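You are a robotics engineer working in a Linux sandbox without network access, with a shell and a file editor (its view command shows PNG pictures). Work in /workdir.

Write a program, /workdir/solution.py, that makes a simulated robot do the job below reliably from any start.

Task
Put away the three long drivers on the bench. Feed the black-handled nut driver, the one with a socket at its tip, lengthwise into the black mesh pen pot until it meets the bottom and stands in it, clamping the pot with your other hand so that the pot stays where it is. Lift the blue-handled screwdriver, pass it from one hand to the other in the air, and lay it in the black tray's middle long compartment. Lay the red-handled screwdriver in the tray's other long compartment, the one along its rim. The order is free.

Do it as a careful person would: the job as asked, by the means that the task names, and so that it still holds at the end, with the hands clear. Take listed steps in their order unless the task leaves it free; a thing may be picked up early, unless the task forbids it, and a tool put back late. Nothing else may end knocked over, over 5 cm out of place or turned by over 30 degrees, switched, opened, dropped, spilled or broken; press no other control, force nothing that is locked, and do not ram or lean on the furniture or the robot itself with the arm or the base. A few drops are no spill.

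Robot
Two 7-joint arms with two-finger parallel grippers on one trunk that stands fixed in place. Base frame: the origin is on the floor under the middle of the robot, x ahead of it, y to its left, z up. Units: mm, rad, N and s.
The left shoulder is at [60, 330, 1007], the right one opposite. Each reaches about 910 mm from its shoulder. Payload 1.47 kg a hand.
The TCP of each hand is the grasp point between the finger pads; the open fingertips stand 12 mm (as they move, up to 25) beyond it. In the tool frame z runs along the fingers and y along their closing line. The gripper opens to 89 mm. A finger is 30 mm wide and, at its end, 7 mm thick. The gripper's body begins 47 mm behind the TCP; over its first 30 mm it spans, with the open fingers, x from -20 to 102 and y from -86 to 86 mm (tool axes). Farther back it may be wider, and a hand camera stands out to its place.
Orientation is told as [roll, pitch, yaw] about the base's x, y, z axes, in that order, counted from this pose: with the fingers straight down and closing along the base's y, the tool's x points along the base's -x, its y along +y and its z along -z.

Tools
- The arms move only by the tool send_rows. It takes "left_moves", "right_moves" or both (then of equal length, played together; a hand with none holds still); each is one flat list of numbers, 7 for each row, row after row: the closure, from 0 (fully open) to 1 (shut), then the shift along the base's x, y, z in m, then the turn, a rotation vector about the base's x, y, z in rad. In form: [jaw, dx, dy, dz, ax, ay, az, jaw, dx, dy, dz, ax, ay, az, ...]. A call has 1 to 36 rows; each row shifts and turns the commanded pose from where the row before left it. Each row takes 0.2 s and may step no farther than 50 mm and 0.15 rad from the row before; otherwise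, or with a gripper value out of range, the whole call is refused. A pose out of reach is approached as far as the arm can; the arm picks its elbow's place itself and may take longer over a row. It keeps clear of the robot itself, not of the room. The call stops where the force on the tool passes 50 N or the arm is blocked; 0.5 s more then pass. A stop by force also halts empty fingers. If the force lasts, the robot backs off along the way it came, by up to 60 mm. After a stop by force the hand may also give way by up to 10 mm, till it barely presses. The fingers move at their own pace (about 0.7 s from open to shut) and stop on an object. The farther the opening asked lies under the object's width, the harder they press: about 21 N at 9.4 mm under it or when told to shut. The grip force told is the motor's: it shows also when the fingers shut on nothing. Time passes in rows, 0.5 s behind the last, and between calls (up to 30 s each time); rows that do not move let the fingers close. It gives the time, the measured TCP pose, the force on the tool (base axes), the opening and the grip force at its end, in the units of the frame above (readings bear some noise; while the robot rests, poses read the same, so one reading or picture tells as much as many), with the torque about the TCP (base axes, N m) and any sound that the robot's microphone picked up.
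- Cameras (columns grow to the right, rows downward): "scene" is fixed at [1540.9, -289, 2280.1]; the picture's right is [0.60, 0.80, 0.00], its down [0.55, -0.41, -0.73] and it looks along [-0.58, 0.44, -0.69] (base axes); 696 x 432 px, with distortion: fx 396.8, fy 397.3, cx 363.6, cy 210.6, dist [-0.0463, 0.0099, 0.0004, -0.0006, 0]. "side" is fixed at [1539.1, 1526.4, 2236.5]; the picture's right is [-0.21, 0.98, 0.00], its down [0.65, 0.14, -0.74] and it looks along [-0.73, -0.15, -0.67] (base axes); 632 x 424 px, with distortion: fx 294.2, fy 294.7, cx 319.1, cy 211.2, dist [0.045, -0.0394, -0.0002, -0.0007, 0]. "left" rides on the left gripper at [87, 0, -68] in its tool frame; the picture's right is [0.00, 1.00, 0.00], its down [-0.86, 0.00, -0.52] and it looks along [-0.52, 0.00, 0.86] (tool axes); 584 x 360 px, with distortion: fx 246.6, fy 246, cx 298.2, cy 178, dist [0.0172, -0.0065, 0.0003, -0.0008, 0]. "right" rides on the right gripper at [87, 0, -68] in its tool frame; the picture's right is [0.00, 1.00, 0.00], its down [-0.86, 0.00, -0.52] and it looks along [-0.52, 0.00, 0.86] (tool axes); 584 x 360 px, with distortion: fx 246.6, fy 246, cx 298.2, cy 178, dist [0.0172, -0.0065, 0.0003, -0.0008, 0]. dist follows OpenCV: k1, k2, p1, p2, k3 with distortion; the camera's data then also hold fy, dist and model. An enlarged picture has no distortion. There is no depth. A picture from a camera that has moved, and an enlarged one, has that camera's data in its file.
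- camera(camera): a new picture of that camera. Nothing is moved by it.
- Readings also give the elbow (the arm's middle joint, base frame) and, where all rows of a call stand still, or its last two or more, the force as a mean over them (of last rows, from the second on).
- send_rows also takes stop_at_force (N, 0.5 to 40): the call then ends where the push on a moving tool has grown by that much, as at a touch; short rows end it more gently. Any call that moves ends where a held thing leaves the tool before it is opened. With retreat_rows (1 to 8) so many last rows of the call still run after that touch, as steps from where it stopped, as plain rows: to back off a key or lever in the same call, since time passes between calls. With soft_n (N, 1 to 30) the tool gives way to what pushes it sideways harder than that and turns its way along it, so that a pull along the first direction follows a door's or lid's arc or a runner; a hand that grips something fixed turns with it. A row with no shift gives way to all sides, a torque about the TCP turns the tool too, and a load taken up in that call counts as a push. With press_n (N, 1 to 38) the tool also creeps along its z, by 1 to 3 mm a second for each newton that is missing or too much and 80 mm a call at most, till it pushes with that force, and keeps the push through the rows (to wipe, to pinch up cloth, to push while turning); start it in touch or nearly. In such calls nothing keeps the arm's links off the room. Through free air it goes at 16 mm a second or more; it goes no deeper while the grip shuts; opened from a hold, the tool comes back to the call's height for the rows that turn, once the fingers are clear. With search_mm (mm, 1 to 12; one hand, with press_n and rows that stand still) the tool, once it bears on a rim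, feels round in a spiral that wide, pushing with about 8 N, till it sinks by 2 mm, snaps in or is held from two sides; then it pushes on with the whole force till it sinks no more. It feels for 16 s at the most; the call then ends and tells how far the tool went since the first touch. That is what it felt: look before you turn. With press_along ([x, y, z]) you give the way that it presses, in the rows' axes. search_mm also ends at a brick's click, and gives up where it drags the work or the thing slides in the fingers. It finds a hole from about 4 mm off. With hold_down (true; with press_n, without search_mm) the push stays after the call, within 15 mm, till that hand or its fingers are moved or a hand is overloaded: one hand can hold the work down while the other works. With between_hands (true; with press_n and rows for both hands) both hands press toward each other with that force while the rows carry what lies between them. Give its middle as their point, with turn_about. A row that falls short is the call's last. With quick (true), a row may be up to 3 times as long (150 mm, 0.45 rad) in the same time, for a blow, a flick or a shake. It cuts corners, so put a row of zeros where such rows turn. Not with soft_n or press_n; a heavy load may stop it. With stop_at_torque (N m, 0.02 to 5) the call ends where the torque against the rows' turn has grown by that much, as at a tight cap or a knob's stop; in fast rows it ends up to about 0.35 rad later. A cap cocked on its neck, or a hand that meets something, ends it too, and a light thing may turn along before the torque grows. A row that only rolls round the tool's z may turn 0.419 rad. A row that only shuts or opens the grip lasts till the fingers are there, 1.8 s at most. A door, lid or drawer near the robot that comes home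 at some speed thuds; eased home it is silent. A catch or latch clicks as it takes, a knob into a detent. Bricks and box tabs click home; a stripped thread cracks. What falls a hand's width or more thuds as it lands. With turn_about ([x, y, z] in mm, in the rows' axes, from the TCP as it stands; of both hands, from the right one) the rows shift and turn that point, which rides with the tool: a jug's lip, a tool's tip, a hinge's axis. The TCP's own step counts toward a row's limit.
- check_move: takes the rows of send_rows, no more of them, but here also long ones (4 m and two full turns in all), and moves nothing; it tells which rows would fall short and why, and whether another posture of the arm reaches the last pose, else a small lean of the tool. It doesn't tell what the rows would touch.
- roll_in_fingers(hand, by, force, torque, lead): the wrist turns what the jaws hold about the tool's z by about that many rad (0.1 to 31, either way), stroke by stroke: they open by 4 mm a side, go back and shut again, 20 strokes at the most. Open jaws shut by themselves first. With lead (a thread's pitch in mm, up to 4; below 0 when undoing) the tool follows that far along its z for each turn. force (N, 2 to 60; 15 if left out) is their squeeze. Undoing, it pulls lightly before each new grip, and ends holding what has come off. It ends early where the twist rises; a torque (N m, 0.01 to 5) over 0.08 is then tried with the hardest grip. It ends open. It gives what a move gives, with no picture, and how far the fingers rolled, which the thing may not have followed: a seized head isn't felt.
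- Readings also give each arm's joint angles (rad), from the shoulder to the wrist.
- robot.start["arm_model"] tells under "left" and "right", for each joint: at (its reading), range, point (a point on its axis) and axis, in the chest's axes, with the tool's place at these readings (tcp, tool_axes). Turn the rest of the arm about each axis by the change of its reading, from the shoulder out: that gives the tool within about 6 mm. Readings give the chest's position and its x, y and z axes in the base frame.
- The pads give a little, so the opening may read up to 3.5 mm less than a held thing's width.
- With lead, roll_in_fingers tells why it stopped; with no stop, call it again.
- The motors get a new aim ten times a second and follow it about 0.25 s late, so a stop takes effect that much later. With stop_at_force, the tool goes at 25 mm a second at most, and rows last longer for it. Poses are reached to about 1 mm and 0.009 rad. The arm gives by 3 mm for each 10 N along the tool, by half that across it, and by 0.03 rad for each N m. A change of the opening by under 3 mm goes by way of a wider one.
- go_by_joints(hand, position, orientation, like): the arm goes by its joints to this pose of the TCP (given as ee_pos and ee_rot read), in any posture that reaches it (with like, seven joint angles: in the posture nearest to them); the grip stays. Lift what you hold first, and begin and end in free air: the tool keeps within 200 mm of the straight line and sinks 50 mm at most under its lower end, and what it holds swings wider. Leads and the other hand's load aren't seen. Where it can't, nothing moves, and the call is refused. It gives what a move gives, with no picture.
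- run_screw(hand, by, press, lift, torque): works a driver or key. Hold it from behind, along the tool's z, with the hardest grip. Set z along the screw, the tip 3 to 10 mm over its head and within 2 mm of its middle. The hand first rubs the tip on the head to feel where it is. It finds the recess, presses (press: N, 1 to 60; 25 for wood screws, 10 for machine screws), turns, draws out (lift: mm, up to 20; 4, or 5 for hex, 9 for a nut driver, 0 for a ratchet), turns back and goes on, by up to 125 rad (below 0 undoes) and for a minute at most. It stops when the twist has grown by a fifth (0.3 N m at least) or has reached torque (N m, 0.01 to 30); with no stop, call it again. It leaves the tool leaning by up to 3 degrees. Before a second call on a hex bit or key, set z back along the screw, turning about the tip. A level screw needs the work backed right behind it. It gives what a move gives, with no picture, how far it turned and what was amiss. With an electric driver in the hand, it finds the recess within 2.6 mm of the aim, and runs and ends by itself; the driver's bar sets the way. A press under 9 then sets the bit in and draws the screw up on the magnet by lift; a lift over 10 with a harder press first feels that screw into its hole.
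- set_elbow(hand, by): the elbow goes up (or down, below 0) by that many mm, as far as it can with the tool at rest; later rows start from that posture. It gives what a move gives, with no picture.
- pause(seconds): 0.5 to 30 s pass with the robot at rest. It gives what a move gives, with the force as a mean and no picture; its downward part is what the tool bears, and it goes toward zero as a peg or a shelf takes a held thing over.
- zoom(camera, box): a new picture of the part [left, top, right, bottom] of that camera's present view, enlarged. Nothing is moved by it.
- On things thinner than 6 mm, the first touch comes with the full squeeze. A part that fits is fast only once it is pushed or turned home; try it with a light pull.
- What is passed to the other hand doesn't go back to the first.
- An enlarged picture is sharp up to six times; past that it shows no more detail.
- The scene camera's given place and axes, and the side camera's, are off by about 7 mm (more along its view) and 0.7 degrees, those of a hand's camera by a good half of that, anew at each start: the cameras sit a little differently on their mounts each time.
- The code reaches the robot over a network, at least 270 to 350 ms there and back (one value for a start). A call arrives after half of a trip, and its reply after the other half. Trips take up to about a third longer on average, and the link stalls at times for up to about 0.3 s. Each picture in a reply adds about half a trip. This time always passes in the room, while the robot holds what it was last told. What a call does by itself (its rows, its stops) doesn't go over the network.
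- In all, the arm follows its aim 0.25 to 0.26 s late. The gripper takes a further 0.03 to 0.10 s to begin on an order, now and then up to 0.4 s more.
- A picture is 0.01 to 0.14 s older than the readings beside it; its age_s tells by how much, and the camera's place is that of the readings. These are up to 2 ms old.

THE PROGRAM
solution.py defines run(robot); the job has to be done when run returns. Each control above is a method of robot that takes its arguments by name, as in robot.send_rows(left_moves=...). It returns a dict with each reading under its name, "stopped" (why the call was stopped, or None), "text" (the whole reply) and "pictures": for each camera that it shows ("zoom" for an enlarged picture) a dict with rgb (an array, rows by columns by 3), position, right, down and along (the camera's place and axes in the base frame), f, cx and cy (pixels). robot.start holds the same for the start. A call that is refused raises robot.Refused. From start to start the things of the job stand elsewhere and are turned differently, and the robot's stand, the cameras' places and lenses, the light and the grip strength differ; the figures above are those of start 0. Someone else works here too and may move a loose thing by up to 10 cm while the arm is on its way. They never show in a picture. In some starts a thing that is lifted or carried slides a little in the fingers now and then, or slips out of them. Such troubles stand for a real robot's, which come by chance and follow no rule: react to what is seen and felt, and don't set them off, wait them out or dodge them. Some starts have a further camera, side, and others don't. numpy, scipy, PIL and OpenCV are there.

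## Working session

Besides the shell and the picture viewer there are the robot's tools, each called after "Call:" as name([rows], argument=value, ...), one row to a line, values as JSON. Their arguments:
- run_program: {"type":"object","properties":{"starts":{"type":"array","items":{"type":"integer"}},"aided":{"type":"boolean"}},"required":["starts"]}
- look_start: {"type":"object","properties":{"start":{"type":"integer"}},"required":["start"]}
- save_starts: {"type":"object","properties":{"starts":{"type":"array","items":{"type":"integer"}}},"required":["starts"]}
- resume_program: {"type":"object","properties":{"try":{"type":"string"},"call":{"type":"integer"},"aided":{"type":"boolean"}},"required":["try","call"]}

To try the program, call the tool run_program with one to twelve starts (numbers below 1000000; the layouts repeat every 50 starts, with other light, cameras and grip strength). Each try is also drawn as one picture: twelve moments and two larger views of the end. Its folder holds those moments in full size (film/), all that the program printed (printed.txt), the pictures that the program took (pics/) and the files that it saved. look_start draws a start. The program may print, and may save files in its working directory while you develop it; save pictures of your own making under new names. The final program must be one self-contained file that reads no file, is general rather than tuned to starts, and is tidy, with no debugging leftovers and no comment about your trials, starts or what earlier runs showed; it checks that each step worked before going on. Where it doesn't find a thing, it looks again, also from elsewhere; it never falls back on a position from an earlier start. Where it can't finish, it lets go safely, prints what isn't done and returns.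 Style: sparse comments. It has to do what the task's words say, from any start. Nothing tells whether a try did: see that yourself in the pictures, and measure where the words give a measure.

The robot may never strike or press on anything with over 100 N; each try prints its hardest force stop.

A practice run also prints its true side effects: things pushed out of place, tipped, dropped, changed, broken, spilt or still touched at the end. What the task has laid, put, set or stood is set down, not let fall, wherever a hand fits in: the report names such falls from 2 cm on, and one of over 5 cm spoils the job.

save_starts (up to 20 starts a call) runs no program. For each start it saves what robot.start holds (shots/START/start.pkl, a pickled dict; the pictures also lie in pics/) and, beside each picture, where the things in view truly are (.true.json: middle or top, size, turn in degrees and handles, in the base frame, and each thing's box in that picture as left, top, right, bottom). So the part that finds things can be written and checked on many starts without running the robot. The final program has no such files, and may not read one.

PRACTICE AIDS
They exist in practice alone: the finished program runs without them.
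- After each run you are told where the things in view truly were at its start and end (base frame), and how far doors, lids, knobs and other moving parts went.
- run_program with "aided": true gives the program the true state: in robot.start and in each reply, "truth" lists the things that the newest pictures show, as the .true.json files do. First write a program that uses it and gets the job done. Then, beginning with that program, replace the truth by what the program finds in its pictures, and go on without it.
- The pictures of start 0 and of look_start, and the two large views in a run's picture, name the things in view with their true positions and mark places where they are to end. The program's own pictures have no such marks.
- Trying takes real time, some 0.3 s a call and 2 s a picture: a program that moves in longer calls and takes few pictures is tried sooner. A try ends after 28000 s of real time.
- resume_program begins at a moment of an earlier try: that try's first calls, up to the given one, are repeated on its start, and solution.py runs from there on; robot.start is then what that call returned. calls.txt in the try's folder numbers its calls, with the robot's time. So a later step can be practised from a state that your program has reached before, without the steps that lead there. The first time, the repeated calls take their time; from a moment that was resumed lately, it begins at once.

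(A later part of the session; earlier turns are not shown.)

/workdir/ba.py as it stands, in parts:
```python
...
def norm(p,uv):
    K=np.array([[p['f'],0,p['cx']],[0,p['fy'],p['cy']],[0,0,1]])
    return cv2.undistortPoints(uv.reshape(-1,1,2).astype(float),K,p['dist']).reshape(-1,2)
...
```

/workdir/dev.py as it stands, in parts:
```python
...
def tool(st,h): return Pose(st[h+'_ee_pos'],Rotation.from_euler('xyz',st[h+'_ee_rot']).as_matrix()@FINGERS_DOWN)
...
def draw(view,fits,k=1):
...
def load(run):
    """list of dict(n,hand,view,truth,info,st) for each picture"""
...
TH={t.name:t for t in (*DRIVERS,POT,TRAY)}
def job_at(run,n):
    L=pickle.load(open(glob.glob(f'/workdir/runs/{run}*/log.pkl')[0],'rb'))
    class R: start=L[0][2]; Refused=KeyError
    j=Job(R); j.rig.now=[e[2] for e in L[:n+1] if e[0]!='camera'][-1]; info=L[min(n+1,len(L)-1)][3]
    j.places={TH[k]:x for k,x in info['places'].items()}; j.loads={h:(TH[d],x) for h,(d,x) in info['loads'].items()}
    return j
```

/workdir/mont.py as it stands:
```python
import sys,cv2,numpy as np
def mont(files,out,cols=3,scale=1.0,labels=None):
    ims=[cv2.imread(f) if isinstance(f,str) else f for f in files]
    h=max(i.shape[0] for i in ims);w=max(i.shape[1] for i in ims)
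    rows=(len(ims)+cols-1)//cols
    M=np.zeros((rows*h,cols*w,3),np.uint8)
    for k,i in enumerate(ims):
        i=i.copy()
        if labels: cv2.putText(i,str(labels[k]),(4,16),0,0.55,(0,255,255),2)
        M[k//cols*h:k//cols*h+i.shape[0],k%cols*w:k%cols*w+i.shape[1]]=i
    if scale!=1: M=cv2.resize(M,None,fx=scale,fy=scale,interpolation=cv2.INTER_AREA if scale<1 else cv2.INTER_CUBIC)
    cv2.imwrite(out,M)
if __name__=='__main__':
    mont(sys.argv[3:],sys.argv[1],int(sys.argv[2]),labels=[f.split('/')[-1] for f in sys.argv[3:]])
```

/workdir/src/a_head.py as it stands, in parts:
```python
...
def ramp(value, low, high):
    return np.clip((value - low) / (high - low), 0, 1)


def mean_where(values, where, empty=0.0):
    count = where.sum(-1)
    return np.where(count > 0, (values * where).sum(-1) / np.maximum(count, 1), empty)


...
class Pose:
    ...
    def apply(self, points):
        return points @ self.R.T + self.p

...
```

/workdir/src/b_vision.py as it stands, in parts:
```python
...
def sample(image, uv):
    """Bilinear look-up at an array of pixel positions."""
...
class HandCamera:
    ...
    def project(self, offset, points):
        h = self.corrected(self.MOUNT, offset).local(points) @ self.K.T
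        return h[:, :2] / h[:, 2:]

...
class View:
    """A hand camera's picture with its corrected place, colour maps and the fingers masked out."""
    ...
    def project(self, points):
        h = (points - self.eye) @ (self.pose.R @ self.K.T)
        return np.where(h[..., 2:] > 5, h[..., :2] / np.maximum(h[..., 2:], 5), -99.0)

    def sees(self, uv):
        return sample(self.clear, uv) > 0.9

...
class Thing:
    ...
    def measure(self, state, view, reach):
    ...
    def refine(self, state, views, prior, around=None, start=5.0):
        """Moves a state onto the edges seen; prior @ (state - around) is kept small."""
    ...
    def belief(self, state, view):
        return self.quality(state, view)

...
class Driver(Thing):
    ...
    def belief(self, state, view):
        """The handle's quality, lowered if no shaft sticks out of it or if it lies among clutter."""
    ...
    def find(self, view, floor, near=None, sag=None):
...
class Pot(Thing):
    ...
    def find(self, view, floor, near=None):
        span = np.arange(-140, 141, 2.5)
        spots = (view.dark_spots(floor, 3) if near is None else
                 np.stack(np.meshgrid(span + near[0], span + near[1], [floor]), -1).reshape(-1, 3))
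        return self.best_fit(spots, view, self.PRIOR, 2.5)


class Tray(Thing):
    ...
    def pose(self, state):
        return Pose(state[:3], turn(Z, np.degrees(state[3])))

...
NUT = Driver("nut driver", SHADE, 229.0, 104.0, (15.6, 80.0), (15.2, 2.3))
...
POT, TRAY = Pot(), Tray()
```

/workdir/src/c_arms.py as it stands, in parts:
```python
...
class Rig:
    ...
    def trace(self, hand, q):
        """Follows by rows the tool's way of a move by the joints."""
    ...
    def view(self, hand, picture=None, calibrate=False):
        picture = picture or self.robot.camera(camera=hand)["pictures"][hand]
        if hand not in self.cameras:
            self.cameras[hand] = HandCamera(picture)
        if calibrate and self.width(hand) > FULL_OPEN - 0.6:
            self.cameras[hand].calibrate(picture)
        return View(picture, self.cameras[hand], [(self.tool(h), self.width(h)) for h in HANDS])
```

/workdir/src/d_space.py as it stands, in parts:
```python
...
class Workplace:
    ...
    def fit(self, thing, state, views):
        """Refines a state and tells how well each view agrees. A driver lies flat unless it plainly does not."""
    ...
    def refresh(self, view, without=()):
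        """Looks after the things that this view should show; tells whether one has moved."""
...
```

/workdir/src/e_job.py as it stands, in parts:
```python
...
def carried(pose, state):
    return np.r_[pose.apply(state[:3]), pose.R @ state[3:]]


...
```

```bash
cd /workdir && cat > tr.sh <<'E'
#!/bin/bash
# tr.sh RUN from to : condensed trace between line numbers
f=$(ls -d runs/$1*|head -1)/trace.txt
sed -n "${2:-1},${3:-9999}p" $f | grep -v '^= refresh.*False' | sed -E 's/ q \[[^]]*\]//; s/ cpu0\.[0-4]//; s/ +/ /g; s/screwdriver/sd/g; s/the commanded pose.*//; s/the force on the tool changed.*/FORCE/; s/\[View(,View)*\]//' | cut -c1-${4:-150}
E
chmod +x tr.sh; ./tr.sh 014_start2 6 75; echo; grep -h -B3 "held thing left" runs/014_start*/trace.txt | grep -E "^  [0-9]" | sed -E 's/ q \[[^]]*\]//; s/ +/ /g' | cut -c1-130; tail -22 runs/014_start2/trace.txt | grep -A1 File | cut -c1-170
```

```text
= identify(tray,) -> True [ 556.08 -319.21 749.43 0. ] cpu0.9
= identify(pen pot,) -> True [554.72 -4.11 751.17]
= identify(blue sd,) -> True [564.38 395.37 764.69 -0.32 0.95 -0.05] cpu0.5
= identify(red sd,) -> True [480.05 49.57 764.46 0.01 1. -0.06]
= identify(nut driver,) -> True [563.65 261.27 764.94 -0.01 -1. -0.04] cpu3.8
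= in_place(red sd) -> False 
> stow(red sd)
> pick(red sd,{'right': 0},[89.00,33.00,55.00])
= plan_pick(red sd,{'right': 0},[89.00,33.00,55.00]) -> [right,[89.00,-1,0,0,40.35],[ 0.74 0.52 0.08 1.51 -0.08 1.16 2.42]] 
 5 go_b left t18 [ 380.4 519. 1049.4] w 88.9 88.5 F [0.5, -0.6, -0.1] g 0.1 
 6 go_b right t22 [480.5 95.4 906.1] w 88.9 88.5 F [-0.5, 0.7, 0.1] g 0.1 
 7 send right t24 [480.5 95.1 906.5] w 88.9 40.3 F [-0.2, -0.1, 0.0] g 0.0 
 8 camera right
= follow(red sd,) -> 1.56 [479.57 50.49 763.31 0.01 1. -0.06]
 9 send right t27 [479.2 90. 827.1] w 88.9 40.3 F [0.1, -0.2, -0.8] g 0.0 
 10 camera right
= follow(red sd,) -> 0.71 [479.33 50.12 763.83 0.01 1. -0.05]
 11 send right t32 [479.2 89. 777.4] w 88.9 40.3 F [-0.6, -0.4, 0.0] g 0.0 
 12 send right t34 [479.2 89. 777.4] w 88.9 27.3 F [-0.1, 0.2, 0.2] g 28.2 
 13 send right t37 [480.5 88.7 907.3] w 88.9 27.3 F [-1.3, -0.2, -1.5] g 27.8 
 14 camera right
= check_load(right,) -> 1.58 [38.18 0. 14.53 -1. -0. 0.01]
> lay(right)
= plan_lay(right) -> [[-1,0,0,0],[ 0.14 0.17 0.04 2.01 -0.02 0.91 0.18]] 
 15 go_b right t41 [ 566.8 -242.9 909.5] w 88.9 0.0 F [-0.2, -0.1, 0.1] g 18.9 
 16 camera right
! check_load(right,) Failed('the red sd has slipped out of the right hand')
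! lay(right) Failed('the red sd has slipped out of the right hand')
! stow(red sd) Failed('the red sd has slipped out of the right hand')
> withdraw()
> search(red sd)
 17 send right t44 [ 566.9 -242.6 909.5] w 88.9 88.9 F [-0.2, 0.1, -0.2] g 0.1 
 18 go_b right t46 [ 503.3 -242.5 1089.7] w 88.9 88.9 F [0.1, -0.2, 0.0] g 0.0 
 19 camera right
= identify(red sd,) -> True [ 612.82 -246.39 767.28 -0.99 0.11 -0.06]
= in_place(red sd) -> False 
> stow(red sd)
> pick(red sd,{'right': 0},[89.00,33.00,55.00])
= plan_pick(red sd,{'right': 0},[89.00,33.00,55.00]) -> [right,[89.00,-1,0,0,32.35],[ 0.14 0.17 0.04 2.01 -0.03 0.9 0.3 ]] 
 20 go_b right t49 [ 568.1 -241.3 911.2] w 88.9 88.9 F [0.2, 0.6, -0.2] g 0.0 
 21 send right t51 [ 568.1 -241.3 911.2] w 88.9 32.9 F [-0.5, 0.2, -0.3] g 0.0 
 22 camera right
= follow(red sd,) -> 1.28 [ 611.56 -246.51 767.34 -0.99 0.1 -0.06] cpu0.5
 23 send right t54 [ 570.9 -242.7 831.5] w 88.9 32.9 F [-0.1, -0.2, 0.2] g 0.0 
 24 camera right
= follow(red sd,) -> 0.74 [ 611.61 -246.81 768. -0.99 0.11 -0.05] cpu0.5
 25 send right t59 [ 573.9 -243. 780.2] w 88.9 32.9 F [1.1, -0.2, 0.0] g 0.0 
 26 send right t61 [ 574.2 -242.8 780.3] w 88.9 27.0 F [0.6, -1.4, 0.9] g 28.0 
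 27 send right t64 [ 573.8 -242.6 911.2] w 88.9 27.0 F [0.3, 0.1, -0.6] g 27.7 
 28 camera right
= check_load(right,) -> 1.20 [36.64 -0. 13.72 -1. 0. -0. ]
> lay(right)
= plan_lay(right) -> [[-1,0,0,0],[ 0.14 0.17 0.04 2.02 -0.02 0.9 0.19]] 
 29 go_b right t66 [ 568.3 -242.4 909.6] w 88.9 27.0 F [0.6, 0.3, -0.6] g 28.3 
 30 camera right
= check_load(right,) -> 1.26 [37.05 -0. 12.87 -1. 0. 0.01]
= follow(tray,) -> 6.51 [ 549.63 -318.75 750.14 0. ]
= plan_lay(right,[-1]) -> [[-1,0,0,0],[ 0.14 0.15 0.04 2.04 -0.02 0.9 0.19]] 
 31 send right t70 [ 563.1 -243.1 828.3] w 88.9 27.0 F [0.4, 0.5, -2.4] g 27.9 
 32 camera right
= check_load(right,) -> 1.59 [36.39 -0. 13.52 -1. 0. -0.01]
! follow(tray,) Lost('the tray is not where it was')
! lay(right) Lost('the tray is not where it was')
! stow(red sd) Lost('the tray is not where it was')
> withdraw()

 33 send right t73 [ 563.4 -244.9 942.7] w 88.9 0.0 F [-1.2, -0.4, 1.5] g 23.1 stopped in row 10 (right hand): the held thing left
 189 send left t433 [564.3 279. 778.9] w 48.4 88.8 F [-0.5, 0.0, 0.2] g 0.1 
 190 send left t435 [564.2 279. 778.8] w 33.1 88.8 F [-0.9, 0.6, 0.5] g 28.0 
 191 send left t438 [564.3 279. 899.9] w 0.0 88.8 F [-0.7, -0.2, 0.7] g 23.0 stopped in row 11 (left hand): the held thing left th
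 200 send left t458 [560.2 282.2 778.9] w 48.8 88.8 F [0.1, 0.6, -0.3] g 0.1 
 201 send left t460 [560.7 282.1 779.1] w 33.3 88.8 F [0.1, -1.0, 2.7] g 27.9 
 202 send left t463 [558.6 282.7 908.5] w 0.0 88.8 F [0.7, 0.1, 0.0] g 22.0 stopped in row 12 (left hand): the held thing left the
 11 send right t32 [395.9 86.4 777.5] w 88.8 41.1 F [0.4, -0.2, 0.1] g 0.2 
 12 send right t34 [395.2 87.1 777.4] w 88.8 27.0 F [0.1, 0.8, 0.0] g 27.8 
 13 send right t37 [395.1 85.8 902.8] w 88.8 0.0 F [0.1, -0.8, -0.4] g 19.0 stopped in row 12 (right hand): the held thing left th
 32 send right t80 [ 511. -242.7 963. ] w 88.8 0.0 F [-0.1, 0.3, 0.8] g 22.9 stopped in row 12 (right hand): the held thing left t
 80 send right t179 [ 512.3 -243. 970.1] w 88.8 0.0 F [-0.2, 0.2, 0.7] g 16.8 stopped in row 13 (right hand): the held thing left 
 246 send right t545 [397.9 27.4 776.6] w 69.3 40.2 F [0.5, 0.7, -0.7] g 0.0 
 247 send right t547 [397.9 27.3 776.5] w 69.3 27.0 F [-0.6, 0.4, -0.6] g 25.2 
 248 send right t550 [397.1 27.7 899.1] w 69.3 0.2 F [-0.9, -0.8, 0.4] g 19.8 stopped in row 11 (right hand): the held thing left 
 34 send right t75 [ 506.5 -298.5 965.9] w 88.7 26.9 F [-0.5, -0.2, -0.1] g 24.8 
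 35 go_b right t77 [ 560.4 -400.9 918.8] w 88.7 0.0 F [0.6, 0.1, -0.8] g 18.8 stopped (right hand): the held thing left the tool; 
 36 send left t78 [ 380.1 520. 1048.7] w 88.7 0.0 F [-0.5, -0.3, -0.1] g 0.1 stopped in row 1 (right hand): the held thing left th
 75 send left t166 [447.7 320.3 779.3] w 40.2 88.5 F [-0.8, 0.2, -0.8] g 0.1 
 76 send left t168 [447.8 320.2 779.6] w 26.5 88.5 F [0.8, -0.2, 0.1] g 24.7 
 77 send left t171 [447.3 320.2 903.4] w 0.1 88.5 F [-0.5, -0.6, 0.5] g 19.0 stopped in row 11 (left hand): the held thing left th
  File "solution.py", line 1347, in stand
    self.pick(NUT, {"left": 0, "right": 0}, (self.BARREL, self.MIDWAY))
--
  File "solution.py", line 1485, in g
    try: r = f(self, *a, **k)
--
  File "solution.py", line 1113, in pick
    hand, way, q = self.plan_pick(driver, hands, stations)
--
  File "solution.py", line 1485, in g
    try: r = f(self, *a, **k)
--
  File "solution.py", line 1102, in plan_pick
    + self.tightness([pose for pose, _ in group], hand_spheres(opening), [driver], least=-1))
--
  File "solution.py", line 1039, in tightness
    gap = np.min([self.gaps(placed(spheres, p - back * R[:, :, 2], R), hand, without) for back in (0, 15, 45)], 0)
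```

```bash
cd /workdir && cat > t_slip.py <<'E'
import pickle,glob,sys,numpy as np
for f in sorted(sum([glob.glob(f'runs/{a}*/log.pkl') for a in sys.argv[1:]],[])):
    L=pickle.load(open(f,'rb')); st=L[0][2]; out=[]; g=0; cur=''
    for n,(name,k,r,info) in enumerate(L):
        if name in('camera','start','pad'): continue
        for h,(d,x) in info['loads'].items():
            dp=np.subtract(r[h+'_ee_pos'],st[h+'_ee_pos']); g=max(g,r[h+'_grip_force'])
            if st[h+'_width']<3: continue
            if np.linalg.norm(dp)>8:
                tag=('J' if name=='go_by_joints' else 'U' if dp[2]>60 else 'd' if dp[2]<-20 else 'h')
                cur+=tag
            if r[h+'_width']<3: cur+=f'*[{d[:3]} {n} z{r[h+"_ee_pos"][2]:.0f}]'
        if not info['loads'] and cur: out.append(cur); cur=''
        st=r
    print(f.split('/')[1],g,' '.join(out))
E
python t_slip.py 009 010 014
```

```text
009_start0 21.0 
010_start0 21.8 UJdd UJ*[blu 36 z915] UJJJJdd UJd UJd UJd UJd*[nut 189 z863]
014_start1 28.5 UJJdd UJJJdUJdUJdd UJJhhdh
014_start2 28.5 UJ*[red 15 z910] UdU*[red 33 z943] UJJdhJdUJJJdUdhUJJJdUJdd U*[nut 191 z900] U*[nut 202 z908]
014_start3 28.4 UJdd UJJdUJJdd UJJhhdh
014_start4 28.5 U*[red 13 z903] UJdU*[red 32 z963] UJJJdd UJJhhdh
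014_start5 25.8 UJdUJJdUJJJd UJdUJJJd UJdU*[red 80 z970] UJdUJJdUJJJd UJdUJd UJJJJdUJJdUJdd UJJhhdh U*[red 248 z899]
014_start6 25.4 UJdUJJdUJ*[red 35 z919] U*[blu 77 z903] UJJJJdd UJhhdh
```

```bash
cd /workdir && for r in 2 4 5 6; do echo start $r; grep -B6 "^! follow" runs/014_start$r/trace.txt | grep -E "camera|^! follow" | tr '\n' ' ' | sed -E 's/Lost\([^)]*\)//g; s/ +/ /g; s/camera //g' | cut -c1-600; echo; done;  grep -B6 "^! follow" runs/014_start1/trace.txt | grep -E "camera|^! follow"; cat > t_show.py <<'E'
from dev import *
ims=[];lab=[]
for arg in sys.argv[1:]:
    run,ns=arg.split(':'); P=load(run); want=[int(a) for a in ns.split(',')]
    for p in P:
        if p['n'] in want:
            nx=p['next']; pl=dict(p['info'].get('places',{})); pl.update(nx['places']); fits=[(TH[k],x) for k,x in pl.items() if k not in [d for d,_ in nx['loads'].values()]]
            fits+=[(TH[d],carried(tool(p['st'],h),x)) for h,(d,x) in nx['loads'].items()]
            ims.append(draw(p['view'],fits)); lab.append(f"{run} {p['n']} {p['hand']} {'/'.join(p['info'].get('where',[])[-1:])}")
mont(ims,'v/a.png',min(len(ims),3 if len(ims)<=12 else 4),labels=lab,scale=.85 if len(ims)<=12 else .7)
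E
```

```text
start 2
 32 right ! follow(tray,[View]) 88 left ! follow(blue screwdriver,[View],0.66) 119 left ! follow(blue screwdriver,[View],0.66) 

start 4
 31 right ! follow(tray,[View]) 87 left ! follow(red screwdriver,[View],0.66) 

start 5
 18 right ! follow(tray,[View]) 29 right ! follow(tray,[View]) 54 right ! follow(tray,[View]) 79 right ! follow(tray,[View]) 94 right ! follow(red screwdriver,[View]) 115 right ! follow(tray,[View]) 126 right ! follow(tray,[View]) 151 right ! follow(tray,[View]) 211 left 213 left ! follow(red screwdriver,[View],0.66) 258 left 261 left ! follow(nut driver,[View],0.66) 272 left ! follow(nut driver,[View],0.66) 279 right ! follow(blue screwdriver,[View],0.66) 303 left ! follow(nut driver,[View],0.66) 310 right ! follow(blue screwdriver,[View],0.66) 334 left ! follow(nut driver,[View],0.66) 341 ri

start 6
 18 right ! follow(tray,[View]) 33 right ! follow(tray,[View]) 48 right ! follow(red screwdriver,[View]) 

  110 camera right
! follow(red screwdriver,[View],0.30) Lost('the red screwdriver is not where it was')
```

```bash
cd /workdir && python t_show.py 014_start2:30,32 014_start5:16,18,94 014_start6:18,48 014_start1:110 014_start4:31
```

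```text
(no output)
```

View /workdir/v/a.png

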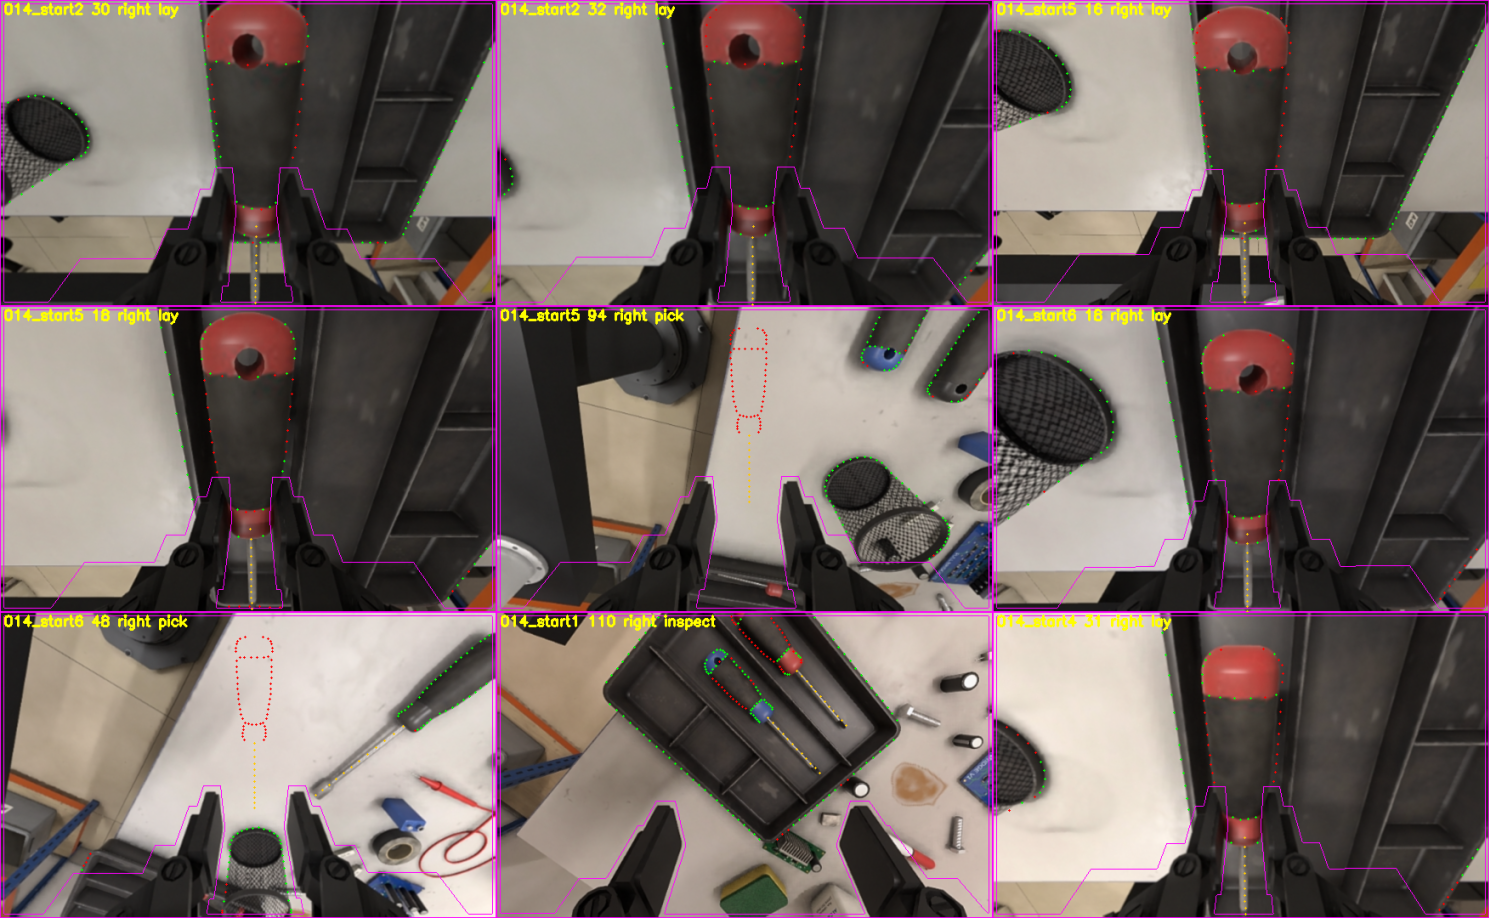

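```bash
cd /workdir && n=$(grep -n "did not come to rest" runs/014_start2/trace.txt | head -1 | cut -d: -f1); ./tr.sh 014_start2 $((n-16)) $((n+20)) 140; echo ....; n=$(grep -n "^  202 " runs/014_start2/trace.txt | cut -d: -f1);  ./tr.sh 014_start2 $((n+4)) $((n+14)); grep -h "^= follow" runs/014_start*/trace.txt | awk -F'-> ' '{split($2,a," "); if (a[1]>9) print}' | sed -E 's/ +/ /g' | cut -c1-130 | head -30
```

```text
 155 camera right
= check_load(right,) -> 1.28 [19.6 -0. 14.52 1. -0. -0.02]
= follow(tray,) -> 30.33 [ 551.78 -320.77 749.62 -0.03]
= plan_lay(right) -> [[1,0,0,0],[ 0.03 -0.05 0.01 2.24 0.01 1.02 0.06]] 
 156 go_b right t359 [ 479.4 -314.7 915.6] w 60.4 33.5 F [0.7, -1.1, -1.0] g 28.0 
 157 camera right
= check_load(right,) -> 2.81 [20.34 -0. 13.78 1. -0. -0.04]
= follow(tray,) -> 4.07 [ 549.64 -318.65 750.27 0. ]
= plan_lay(right,[1]) -> [[1,0,0,0],[ 0.03 -0.05 0.01 2.24 0. 1.04 0.03]] 
 158 send right t362 [ 474.8 -313.6 833.5] w 60.4 33.5 F [-0.5, 0.0, 0.2] g 27.9 
 159 camera right
= check_load(right,) -> 0.95 [19.77 -0. 13.29 1. -0. -0.03]
= follow(tray,) -> 125.45 [ 424.2 -318.86 750.68 0. ]
 160 send right t366 [ 475.5 -313.6 912.9] w 60.4 33.5 F [-0.3, -0.9, -0.4] g 27.9 
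 161 send right t369 [ 350. -315.2 830.5] w 60.4 33.5 F [-0.1, 0.1, -1.6] g 28.1 
 162 send right t371 [ 351.7 -314.1 815.5] w 60.4 33.5 F [0.1, -0.2, -0.1] g 27.3 stopped in row 5 (right hand): FORCE
! lay(right) Failed("the blue sd did not come to rest on the tray's floor")
! stow(blue sd) Failed("the blue sd did not come to rest on the tray's floor")
> withdraw()
 163 send right t375 [ 351.1 -314.1 954.8] w 60.4 33.5 F [0.9, -0.4, -1.0] g 27.4 
= in_place(blue sd) -> False 
> stow(blue sd)
> lay(right)
= plan_lay(right) -> [[-1,0,-2,8],[ 0.15 -0.09 -0.05 2.31 -0.2 0.86 -2.92]] 
 164 go_b right t379 [ 497.7 -314.3 914.2] w 60.4 32.6 F [-0.4, -0.5, -0.6] g 26.1 
 165 camera right
= check_load(right,) -> 1.57 [20.73 0. 13.54 1. 0. -0.02]
= follow(tray,) -> 94.04 [ 518.23 -318.83 750.18 -0. ]
= plan_lay(right) -> [[1,9,0,0],[ 0.03 -0.14 0.01 2.33 0. 1.02 0.04]] 
 166 go_b right t385 [ 453.4 -314.6 914. ] w 60.4 32.6 F [-0.2, 0.5, -0.7] g 26.2 
 167 camera right
= check_load(right,) -> 2.91 [20.27 -0. 13.65 1. -0. -0.04]
= follow(tray,) -> 32.80 [ 551.03 -318.57 750.2 -0. ]
= plan_lay(right) -> [[1,0,0,0],[ 0.03 -0.04 0.01 2.23 0. 1.05 0.03]] 
 168 go_b right t387 [ 477.4 -314.2 914.9] w 60.4 32.6 F [0.3, 0.2, 0.1] g 26.4 
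 169 camera right
= check_load(right,) -> 0.54 [20.11 -0. 13.39 1. -0. -0.04]
....
> search(nut driver)
 203 send left t466 [558.6 282.8 908.3] w 88.9 88.8 F [0.0, 0.3, 0.0] g 0.0 
 204 go_b left t468 [ 495.3 283. 1088.9] w 88.9 88.8 F [-0.6, -0.4, -0.9] g 0.1 
 205 camera left
= identify(nut driver,) -> True [585.48 269.07 747.64 -0.08 -1. 0.05] cpu1.2
= in_place(nut driver) -> False 
> stand()
> pick(nut driver,{'left': 0, 'right': 0},[33.00,55.00])
Traceback (most recent call last):
 File "solution.py", line 1500, in run
= follow(tray,[View]) -> 48.04 [ 401.53 -321.72 751.12 0. ] cpu0.3
= follow(tray,[View]) -> 51.21 [ 459.81 -325.22 748.84 -0. ] cpu0.2
= follow(tray,[View]) -> 128.97 [ 425.67 -318.84 750.48 0. ] cpu0.2
= follow(tray,[View]) -> 95.95 [ 521.62 -318.84 749.86 0. ] cpu0.2
= follow(tray,[View]) -> 30.33 [ 551.78 -320.77 749.62 -0.03] cpu0.2
= follow(tray,[View]) -> 125.45 [ 424.2 -318.86 750.68 0. ] cpu0.2
= follow(tray,[View]) -> 94.04 [ 518.23 -318.83 750.18 -0. ] cpu0.2
= follow(tray,[View]) -> 32.80 [ 551.03 -318.57 750.2 -0. ] cpu0.2
= follow(tray,[View]) -> 128.19 [ 427.79 -318.55 750.63 -0. ] cpu0.2
= follow(tray,[View]) -> 99.84 [ 527.48 -321.91 746.28 -0. ] cpu0.2
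= follow(tray,[View],0.42) -> 23.22 [ 550.23 -319.19 750.05 -0. ] cpu0.2
= follow(tray,[View]) -> 87.83 [ 417.27 -319.67 750.87 0. ] cpu0.3
= follow(tray,[View]) -> 82.26 [ 499.52 -319.85 750.56 -0. ] cpu0.2
= follow(red screwdriver,[View]) -> 9.44 [396.92 66.85 763.33 0.25 -0.97 -0.06] cpu0.0
= follow(tray,[View]) -> 85.32 [ 416.27 -322.97 748.77 0.01] cpu0.2
= follow(tray,[View]) -> 87.20 [ 503.4 -322.58 749.74 -0.02] cpu0.2
= follow(tray,[View]) -> 82.84 [ 418.63 -320.6 750.89 0. ] cpu0.2
= follow(tray,[View]) -> 84.77 [ 503.32 -322.72 749.79 -0.03] cpu0.2
= follow(nut driver,[View],0.66) -> 10.64 [553.82 34.87 927.41 0.06 -0.28 -0.96] cpu0.0
```

```bash
cd /workdir && cat > t_x.py <<'E'
from dev import *
import collections
def share(th,state,view):
    limit = 0.9 + 0.7 * view.K[0, 0] / np.linalg.norm(state[:3] - view.eye)
    _, _, found, weight, seen = th.measure(state, view, round(2 * limit))
    return mean_where(ramp(weight, 0.1, 0.6) * (np.abs(found) < limit), seen), seen.sum()
def div(state,view):
    out=[]
    for x, y, _, hx, hy, _ in TRAY.WALLS[4:]:
        along, off = (X, Y) if hx > hy else (Y, X)
        line = [x, y, 30] + np.linspace(-0.8, 0.8, 20)[:, None] * max(hx, hy) * along
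        uv = view.project(TRAY.pose(state).apply(line + np.linspace(-4, 4, 9)[:, None, None] * off))
        seen = view.sees(uv).all(0)
        out.append(np.ptp(np.median(np.log(sample(view.light, uv[:, seen]) + 0.05), axis=1)) if seen.sum()>4 else np.nan)
    return np.array(out)
for s in (1,2,3,4,5,6):
    P=load(f'014_start{s}'); seen=set()
    for p in P:
        if 'lay' in p['info'].get('where',[]) and TRAY in p['truth']:
            T=[q['truth'][TRAY] for q in P[:p['n']] if TRAY in q['truth'] and q['n']<=p['n']][-1]; v=p['view']
            key=(round(v.eye[2]/40),round(v.eye[1]/40),round(v.eye[0]/80))
            if key in seen or abs(v.eye[0]-T[0])>140: continue
            seen.add(key)
            f=TRAY.refine(T,[v],TRAY.PRIOR)
            print(s,p['n'],(v.eye-T[:3]).round(),(f-T)[:3].round(1),'share %.2f %d'%share(TRAY,f,v),div(f,v),'| x+25 %.2f'%share(TRAY,f+[25,0,0,0],v)[0],div(f+[25,0,0,0],v)[2:],'| y+12 %.2f'%share(TRAY,TRAY.refine(f+[0,12,0,0],[v],TRAY.PRIOR),v)[0])
P=load('014_start2'); j=job_at('014_start2',204)
v=[p for p in P if p['n']==205][0]['view']
st,b=NUT.find(v,750.); print(st,b)
free=NUT.refine(st,[v],NUT.LOOSE,start=7.); print(free,NUT.belief(free,v)); print(j.fit(NUT,st,[v]), j.bench)
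for p in P[:4]:
    f=TRAY.refine(np.array([550,-320,750,0.]),[p['view']],TRAY.PRIOR); print(f,TRAY.belief(f,p['view']),TRAY.find(p['view'],750.))
mont([draw(P[3]['view'],[(TRAY,np.array([556,-319.2,749.4,0.]))],2),draw(v,[(NUT,free)],2)],'v/a.png',2,scale=.75)
E
python t_x.py
```

```text
1 17 [-73.  79. 251.] [-0.7  0.2  0.8] share 0.95 53 [0.21 0.81 0.96 0.68] | x+25 0.61 [0.04 0.04] | y+12 0.62
1 19 [-73.  82. 171.] [-0.   0.3  1. ] share 1.00 33 [0.51 0.82 0.9  0.83] | x+25 0.94 [0.02 0.02] | y+12 0.25
1 54 [ 34.  12. 224.] [-0.5  1.3  0.7] share 0.77 48 [1.12 0.65  nan 0.68] | x+25 0.58 [ nan 0.11] | y+12 0.47
1 56 [ 37.  14. 145.] [3.4 1.2 1.2] share 0.74 35 [1.5  0.94  nan 0.83] | x+25 0.63 [ nan 0.04] | y+12 0.36
1 59 [-67.  10. 224.] [-6.   0.7  0.4] share 0.82 49 [1.26 0.54 0.43 0.18] | x+25 0.76 [0.01 0.1 ] | y+12 0.76
1 61 [-57.  10. 146.] [6.3 0.4 1. ] share 0.89 38 [1.59 0.82 0.02 0.21] | x+25 0.71 [0.03 0.07] | y+12 0.59
2 16 [ 95.  79. 229.] [-0.8  0.8  0.3] share 0.98 52 [0.59 0.7  0.77 0.6 ] | x+25 0.80 [0.04 0.1 ] | y+12 0.42
2 32 [ 91.  78. 148.] [ 0.  -0.1  0.4] share 0.89 16 [0.7  0.9  1.02 0.59] | x+25 0.64 [ nan 0.53] | y+12 0.13
2 44 [ 89.  76. 231.] [-0.6  0.3  0.4] share 0.98 54 [0.54 0.7  0.96 0.61] | x+25 0.78 [0.07 0.1 ] | y+12 0.42
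2 148 [ 11.   3. 223.] [-0.4  0.5  0.2] share 0.77 44 [1.13 0.62  nan 0.64] | x+25 0.52 [ nan 0.09] | y+12 0.70
2 150 [ 17.   7. 143.] [3.7 0.3 0.5] share 0.81 32 [1.58 0.79  nan 0.76] | x+25 0.59 [ nan 0.16] | y+12 0.36
2 153 [-139.   13.  222.] [ 8.2  0.1 -0. ] share 0.84 55 [1.37 0.03 0.12 0.02] | x+25 0.62 [ nan 0.02] | y+12 0.84
3 16 [113.  79. 213.] [-0.1  0.4  0.4] share 0.88 49 [0.12 0.71 0.78 0.45] | x+25 0.69 [0.06 0.52] | y+12 0.37
3 18 [114.  80. 135.] [3.4 0.1 0.9] share 0.78 27 [0.68 0.81  nan 0.51] | x+25 0.48 [ nan 0.12] | y+12 0.64
3 52 [ 36.   7. 225.] [-0.3  0.6  0.3] share 0.77 48 [1.15 0.56  nan 0.62] | x+25 0.58 [ nan 0.11] | y+12 0.42
3 54 [ 42.   8. 145.] [0.3 0.4 0.9] share 0.77 36 [1.52 0.9   nan 0.7 ] | x+25 0.71 [ nan 0.11] | y+12 0.77
3 57 [-101.    9.  226.] [-0.6  0.2  0.6] share 0.86 54 [1.25 0.51 0.99 0.71] | x+25 0.81 [0.01 0.04] | y+12 0.40
4 29 [ 96.  75. 246.] [-1.6  0.5  0.2] share 0.97 53 [0.44 0.69 0.82 0.47] | x+25 0.81 [0.05 0.12] | y+12 0.50
4 31 [ 94.  76. 164.] [-0.   0.2  0.8] share 0.76 21 [0.64 0.81 0.79 0.56] | x+25 0.69 [0.06 0.44] | y+12 0.12
4 73 [ 38.   1. 230.] [-1.2  0.1  0.2] share 0.81 48 [0.95 0.7   nan 0.58] | x+25 0.61 [ nan 0.11] | y+12 0.81
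4 75 [ 32.   3. 154.] [-1.5 -0.3  0.6] share 0.86 39 [1.41 0.86  nan 0.67] | x+25 0.74 [ nan 0.17] | y+12 0.86
5 16 [ 93.  75. 234.] [ 1.6 -0.4  1. ] share 0.97 50 [0.24 0.77 0.86 0.57] | x+25 0.74 [0.07 0.12] | y+12 0.53
5 18 [ 94.  75. 152.] [ 5.6 -0.5  0.4] share 0.79 26 [0.77 0.89 0.56 0.43] | x+25 0.67 [ nan 0.55] | y+12 0.32
5 187 [ 39.   2. 223.] [ 1.4 -0.2  0.5] share 0.79 47 [1.22 0.73  nan 0.86] | x+25 0.62 [ nan 0.15] | y+12 0.79
5 189 [ 37.   2. 142.] [ 0.7 -0.   0.9] share 0.79 36 [1.68 0.78  nan 0.84] | x+25 0.70 [ nan 0.15] | y+12 0.63
5 192 [-48.  -0. 222.] [ 3.5 -2.5  0.3] share 0.78 36 [1.11 0.6   nan  nan] | x+25 0.35 [nan nan] | y+12 0.39
6 16 [ 98.  77. 233.] [-0.3 -0.2  0.6] share 0.96 50 [0.21 0.72 0.92 0.55] | x+25 0.73 [0.04 0.11] | y+12 0.56
6 18 [ 96.  76. 154.] [ 0.  -0.6  0.8] share 0.76 20 [0.61 0.9  0.91 0.6 ] | x+25 0.63 [0.03 0.5 ] | y+12 0.23
6 33 [ 92.  72. 150.] [ 0.  -0.6  1. ] share 0.84 21 [0.48 0.87 0.93 0.59] | x+25 0.67 [ nan 0.47] | y+12 0.20
6 107 [ 36.  -0. 224.] [-0.2 -0.6  0.5] share 0.79 48 [1.16 0.74  nan 0.63] | x+25 0.60 [ nan 0.13] | y+12 0.44
6 109 [ 31.   5. 152.] [-1.4 -0.6  0.9] share 0.82 39 [1.49 0.84  nan 0.63] | x+25 0.69 [ nan 0.15] | y+12 0.82
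[583.77 267.77 765.12  -0.06  -1.    -0.04] 0.8541666865348816
[585.43 269.04 747.91  -0.08  -1.     0.05] 0.9574229717254639
(array([585.43, 269.04, 747.91,  -0.08,  -1.  ,   0.05]), array([0.96])) 750.0
[ 548.52 -317.73  749.58   -0.  ] 0.88135594 (array([ 548.66, -317.71,  749.62,    0.  ]), np.float32(0.88135594))
[ 548.5  -319.72  749.69   -0.  ] 0.71312875 (array([ 548.54, -319.75,  749.67,   -0.  ]), np.float32(0.7133852))
[ 549.9 -320.   750.     0. ] 0.0 (array([300.35, 611.8 , 749.96,   4.71]), np.float32(0.5))
[ 556.05 -318.96  750.04    0.  ] 0.9676705 (array([ 556.05, -318.96,  750.04,    0.  ]), np.float32(0.96765506))
```

View /workdir/v/a.png

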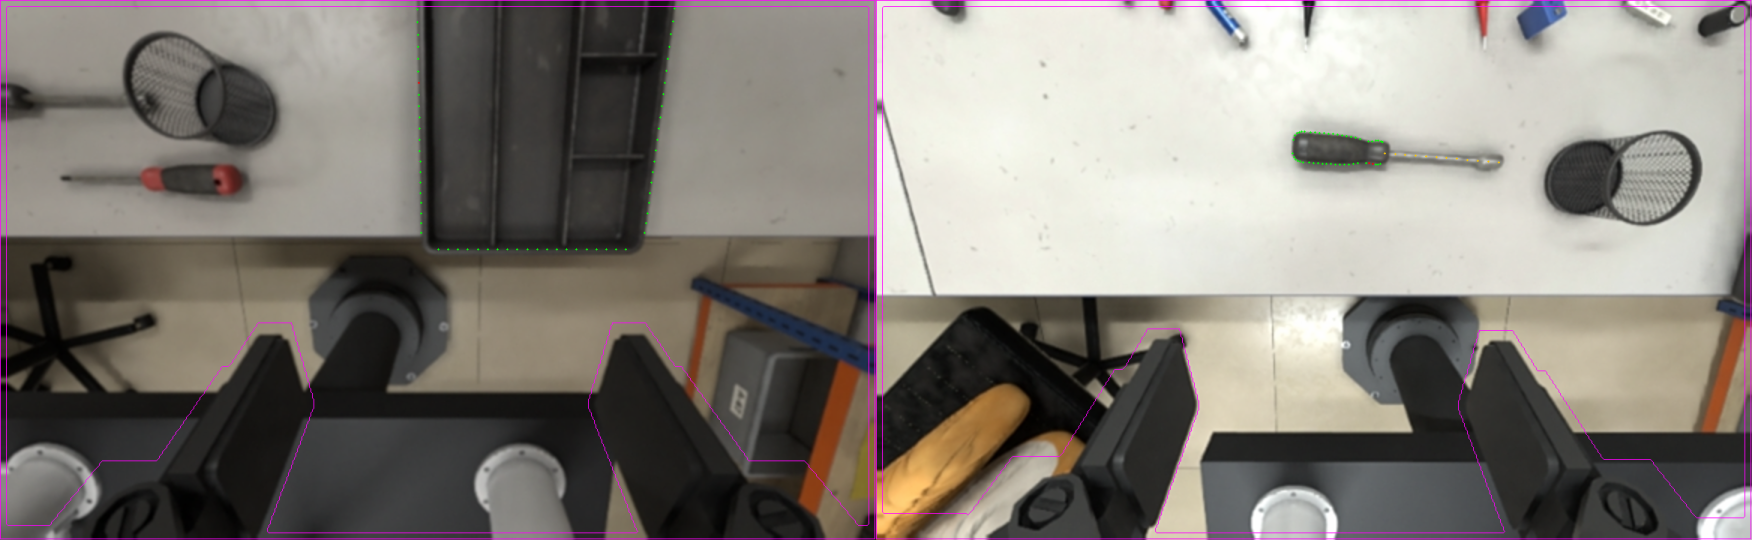

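```bash
cd /workdir && cat > t_x.py <<'E'
from dev import *
steps=np.arange(-16,16.1,1.)
def ridge(state,view):
    out=[]
    for x, y, _, hx, hy, _ in TRAY.WALLS[4:]:
        along, off = (X, Y) if hx > hy else (Y, X)
        line = [x, y, 30] + np.linspace(-0.8, 0.8, 20)[:, None] * max(hx, hy) * along
        uv = view.project(TRAY.pose(state).apply(line + steps[:, None, None] * off))
        seen = view.sees(uv).all(0)
        if seen.sum()>4:
            p=np.median(np.log(sample(view.light, uv[:, seen]) + 0.05), axis=1)
            r=p[4:-4]-(p[:-8]+p[8:])/2; r2=p[4:-4]-np.maximum(p[:-8],p[8:])
            out.append('%3d %.2f %.2f'%(steps[4:-4][r.argmax()],r.max(),r2.max()))
        else: out.append(' '*13)
    return ' | '.join(out)
for s in (1,2,3,5):
    P=load(f'014_start{s}'); seen=set()
    for p in P:
        if TRAY in p['truth']:
            T=p['truth'][TRAY]; v=p['view']
            key=(round(v.eye[2]/60),round(v.eye[1]/60),round(v.eye[0]/120))
            if key in seen or np.linalg.norm(v.eye[:2]-T[:2])>260: continue
            seen.add(key)
            print(s,'%3d'%p['n'],'%-20s'%(v.eye-T[:3]).round(),ridge(T,v),'|| x+30',ridge(T+[30,0,0,0],v)[32:])
E
python t_x.py
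```

```text
1   0 [-143.   70.  382.]   -1 0.32 0.20 |  -1 0.51 0.45 |   0 0.70 0.51 |  -1 0.55 0.39 || x+30  11 0.02 0.01 | -12 0.03 0.02
1   4 [ 40.  97. 431.]       1 0.41 0.39 |   0 0.49 0.34 |   0 0.64 0.58 |  -1 0.47 0.27 || x+30  -2 0.03 0.02 |  -1 0.04 0.01
1   8 [-106.  227.  243.]                |               |               |               || x+30               |              
1  10 [-104.  205.  166.]                |               |               |               || x+30               |              
1  17 [-73.  79. 251.]      -1 0.12 0.03 |  -2 0.66 0.53 |   0 0.76 0.56 |   0 0.48 0.36 || x+30  10 0.03 0.03 | -10 0.05 0.02
1  19 [-73.  82. 171.]      -1 0.35 0.20 |  -2 0.73 0.61 |   1 0.77 0.54 |   0 0.65 0.47 || x+30  12 0.01 0.01 | -11 0.05 0.02
1  27 [ -4.  -1. 301.]       1 0.62 0.13 |   0 0.60 0.39 |  -1 0.67 0.46 |  -1 0.52 0.47 || x+30  -9 0.04 0.01 | -11 0.04 0.01
1  54 [ 34.  12. 224.]       1 0.74 0.36 |   0 0.55 0.52 |               |  -1 0.45 0.21 || x+30               |   3 0.05 0.01
1  56 [ 37.  14. 145.]       1 1.06 0.75 |  -1 0.68 0.53 |               |  -2 0.70 0.56 || x+30               | -10 0.19 0.03
1  59 [-67.  10. 224.]       1 0.67 0.09 |  -1 0.56 0.52 |   0 0.75 0.51 |   0 0.45 0.44 || x+30   8 0.03 0.02 | -10 0.06 0.02
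1  61 [-57.  10. 146.]       1 0.91 0.36 |  -1 0.75 0.66 |   1 0.69 0.45 |               || x+30  -8 0.07 0.07 | -10 0.10 0.02
1  87 [ 26.  84. 278.]                   |               |               |               || x+30               |              
1  89 [ 14. 133. 213.]                   |               |               |               || x+30               |              
1 107 [ 97. 113. 365.]       1 0.53 0.48 |   0 0.47 0.40 |               |               || x+30               |              
1 113 [-51.  80. 515.]       0 0.31 0.22 |   0 0.46 0.36 |   0 0.68 0.42 |  -1 0.44 0.39 || x+30 -12 0.02 0.01 |  -8 0.02 0.00
1 119 [  5.  -3. 300.]       1 0.69 0.19 |  -1 0.56 0.47 |  -1 0.65 0.43 |  -1 0.44 0.32 || x+30 -10 0.03 0.01 |  -2 0.05 0.01
2   0 [-228.   95.  411.]    0 0.18 0.16 |  -1 0.34 0.27 |   0 0.22 0.06 |   0 0.39 0.21 || x+30   7 0.02 0.02 | -12 0.02 0.01
2   4 [-64.  91. 427.]       0 0.29 0.24 |   0 0.44 0.34 |   0 0.50 0.24 |   0 0.31 0.18 || x+30               | -10 0.02 0.00
2  16 [ 95.  79. 229.]       0 0.53 0.43 |  -1 0.59 0.48 |  -1 0.74 0.71 |  -2 0.35 0.18 || x+30   0 0.03 0.02 | -10 0.20 0.03
2  19 [ 13.  79. 426.]       1 0.27 0.13 |   0 0.41 0.27 |   0 0.50 0.32 |   0 0.33 0.28 || x+30  -2 0.02 0.02 |  -2 0.03 0.01
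2  24 [ 98.  70. 152.]       0 0.59 0.45 |  -2 0.71 0.55 |  -1 0.76 0.55 |  -2 0.36 0.24 || x+30               |  -1 0.25 -0.02
2  41 [131. 169. 432.]      -2 0.37 0.24 |  -3 0.51 0.38 |  -1 0.64 0.63 |  -1 0.31 0.14 || x+30 -12 0.02 0.01 |  -5 0.03 0.01
2  53 [125. 170. 426.]       1 0.29 0.13 |   0 0.40 0.24 |   0 0.41 0.37 |   0 0.37 0.34 || x+30  -2 0.01 0.00 |   4 0.04 0.02
2  61 [-154. -158.  512.]    2 0.51 0.01 |   1 0.49 -0.00 |               |   0 0.29 0.00 || x+30                |   7 0.01 0.01
2 148 [ 11.   3. 223.]     -12 0.72 0.16 |  -1 0.40 0.30 |               |  -1 0.51 0.34 || x+30               | -10 0.04 0.02
2 150 [ 17.   7. 143.]       0 0.73 0.02 |  -1 0.61 0.45 |               |  -1 0.52 0.27 || x+30               |   6 0.06 0.03
2 153 [-139.   13.  222.]    0 0.60 -0.02 |   4 0.03 0.03 |   1 0.50 0.40 |   0 0.46 0.18 || x+30                | -12 0.01 0.00
2 155 [-17.   6. 224.]     -11 0.82 0.12 |  -1 0.44 0.37 |               |  -1 0.58 0.57 || x+30               |              
2 182 [-22.  -5. 293.]       1 0.59 -0.00 |   0 0.48 0.27 |   0 0.65 0.29 |  -1 0.37 0.34 || x+30  -7 0.02 0.01 |  -5 0.02 0.01
3   0 [-158.   62.  406.]   -1 0.23 0.01 |  -2 0.42 0.40 |   0 0.40 0.16 |   1 0.40 0.19 || x+30  12 0.02 0.02 | -12 0.03 0.01
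3   4 [ -8.  94. 431.]       0 0.37 0.35 |   0 0.47 0.35 |   1 0.62 0.37 |   0 0.40 0.40 || x+30  -6 0.02 0.01 |  -5 0.02 0.01
3  16 [113.  79. 213.]       0 0.07 0.01 |  -1 0.59 0.50 |   0 0.60 0.44 |  -1 0.32 0.20 || x+30 -10 0.04 0.03 |  -6 0.20 0.00
3  18 [114.  80. 135.]      -1 0.50 0.28 |  -3 0.79 0.76 |               |  -3 0.54 0.53 || x+30               |   5 0.25 -0.03
3  26 [  3.  -3. 302.]       0 0.61 0.11 |  -1 0.48 0.32 |   1 0.64 0.30 |   0 0.41 0.23 || x+30  -9 0.02 0.02 |  -1 0.04 0.02
3  52 [ 36.   7. 225.]       1 0.57 0.11 |  -1 0.45 0.44 |               |  -1 0.41 0.22 || x+30               |  -7 0.04 0.02
3  54 [ 42.   8. 145.]       1 0.82 0.17 |  -1 0.72 0.58 |               |  -2 0.47 0.33 || x+30               | -11 0.22 0.04
3  57 [-101.    9.  226.]    1 0.60 0.06 |  -1 0.45 0.42 |   2 0.58 0.27 |   1 0.41 0.19 || x+30  11 0.03 0.02 |  -9 0.03 0.02
3  61 [ 36.   7. 145.]       1 0.79 0.17 |  -1 0.72 0.55 |               |  -1 0.51 0.31 || x+30               | -12 0.21 0.02
3  82 [ 25. 125. 269.]                   |               |               |               || x+30               |              
3  84 [ 25. 178. 205.]                   |               |               |               || x+30               |              
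3 102 [-79. 164. 361.]      -1 0.57 0.47 |  -2 0.72 0.57 |               |               || x+30               |              
5   0 [-205.   59.  422.]    0 0.23 0.01 |  -1 0.50 0.48 |  -1 0.41 0.24 |   0 0.39 0.21 || x+30   9 0.02 0.01 | -12 0.01 0.01
5   4 [-10.  88. 432.]      -1 0.42 0.37 |  -2 0.50 0.37 |   3 0.52 0.41 |   3 0.40 0.37 || x+30  -1 0.02 0.02 |   5 0.02 0.01
5  16 [ 93.  75. 234.]      -5 0.07 -0.04 |  -2 0.65 0.53 |   1 0.77 0.69 |   0 0.37 0.20 || x+30  -12 0.05 0.02 |  -8 0.19 0.02
5  18 [ 94.  75. 152.]      -1 0.43 0.21 |  -2 0.75 0.64 |   0 0.81 0.61 |  -1 0.55 0.44 || x+30               |   0 0.22 -0.01
5 159 [ -1.  -3. 430.]       0 0.47 0.04 |  -1 0.45 0.19 |   3 0.61 0.47 |   2 0.61 0.47 || x+30  -6 0.02 0.01 |   0 0.04 0.02
5 187 [ 39.   2. 223.]       0 0.60 0.10 |  -2 0.50 0.45 |               |   0 0.54 0.28 || x+30               |   6 0.06 0.03
5 189 [ 37.   2. 142.]       0 0.86 0.14 |  -2 0.72 0.54 |               |  -1 0.51 0.31 || x+30               | -10 0.24 0.03
5 207 [  4.  -1. 301.]       0 0.58 0.05 |  -2 0.54 0.44 |   1 0.60 0.35 |   0 0.37 0.16 || x+30  -9 0.02 0.01 |  -1 0.06 0.01
5 220 [ 62. 137. 266.]                   |               |               |               || x+30               |              
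5 222 [ 62. 189. 202.]                   |               |               |               || x+30               |              
5 240 [-42. 177. 364.]       0 0.60 0.43 |               |               |               || x+30               |              
5 268 [179. 167. 430.]      -1 0.37 0.22 |  -2 0.48 0.30 |   2 0.55 0.29 |               || x+30  -6 0.02 0.00 | -10 0.17 -0.01
5 279 [-101. -161.  517.]    1 0.59 0.00 |   0 0.65 0.16 |   4 0.61 0.06 |   3 0.36 0.07 || x+30                |  -7 0.02 -0.00
```

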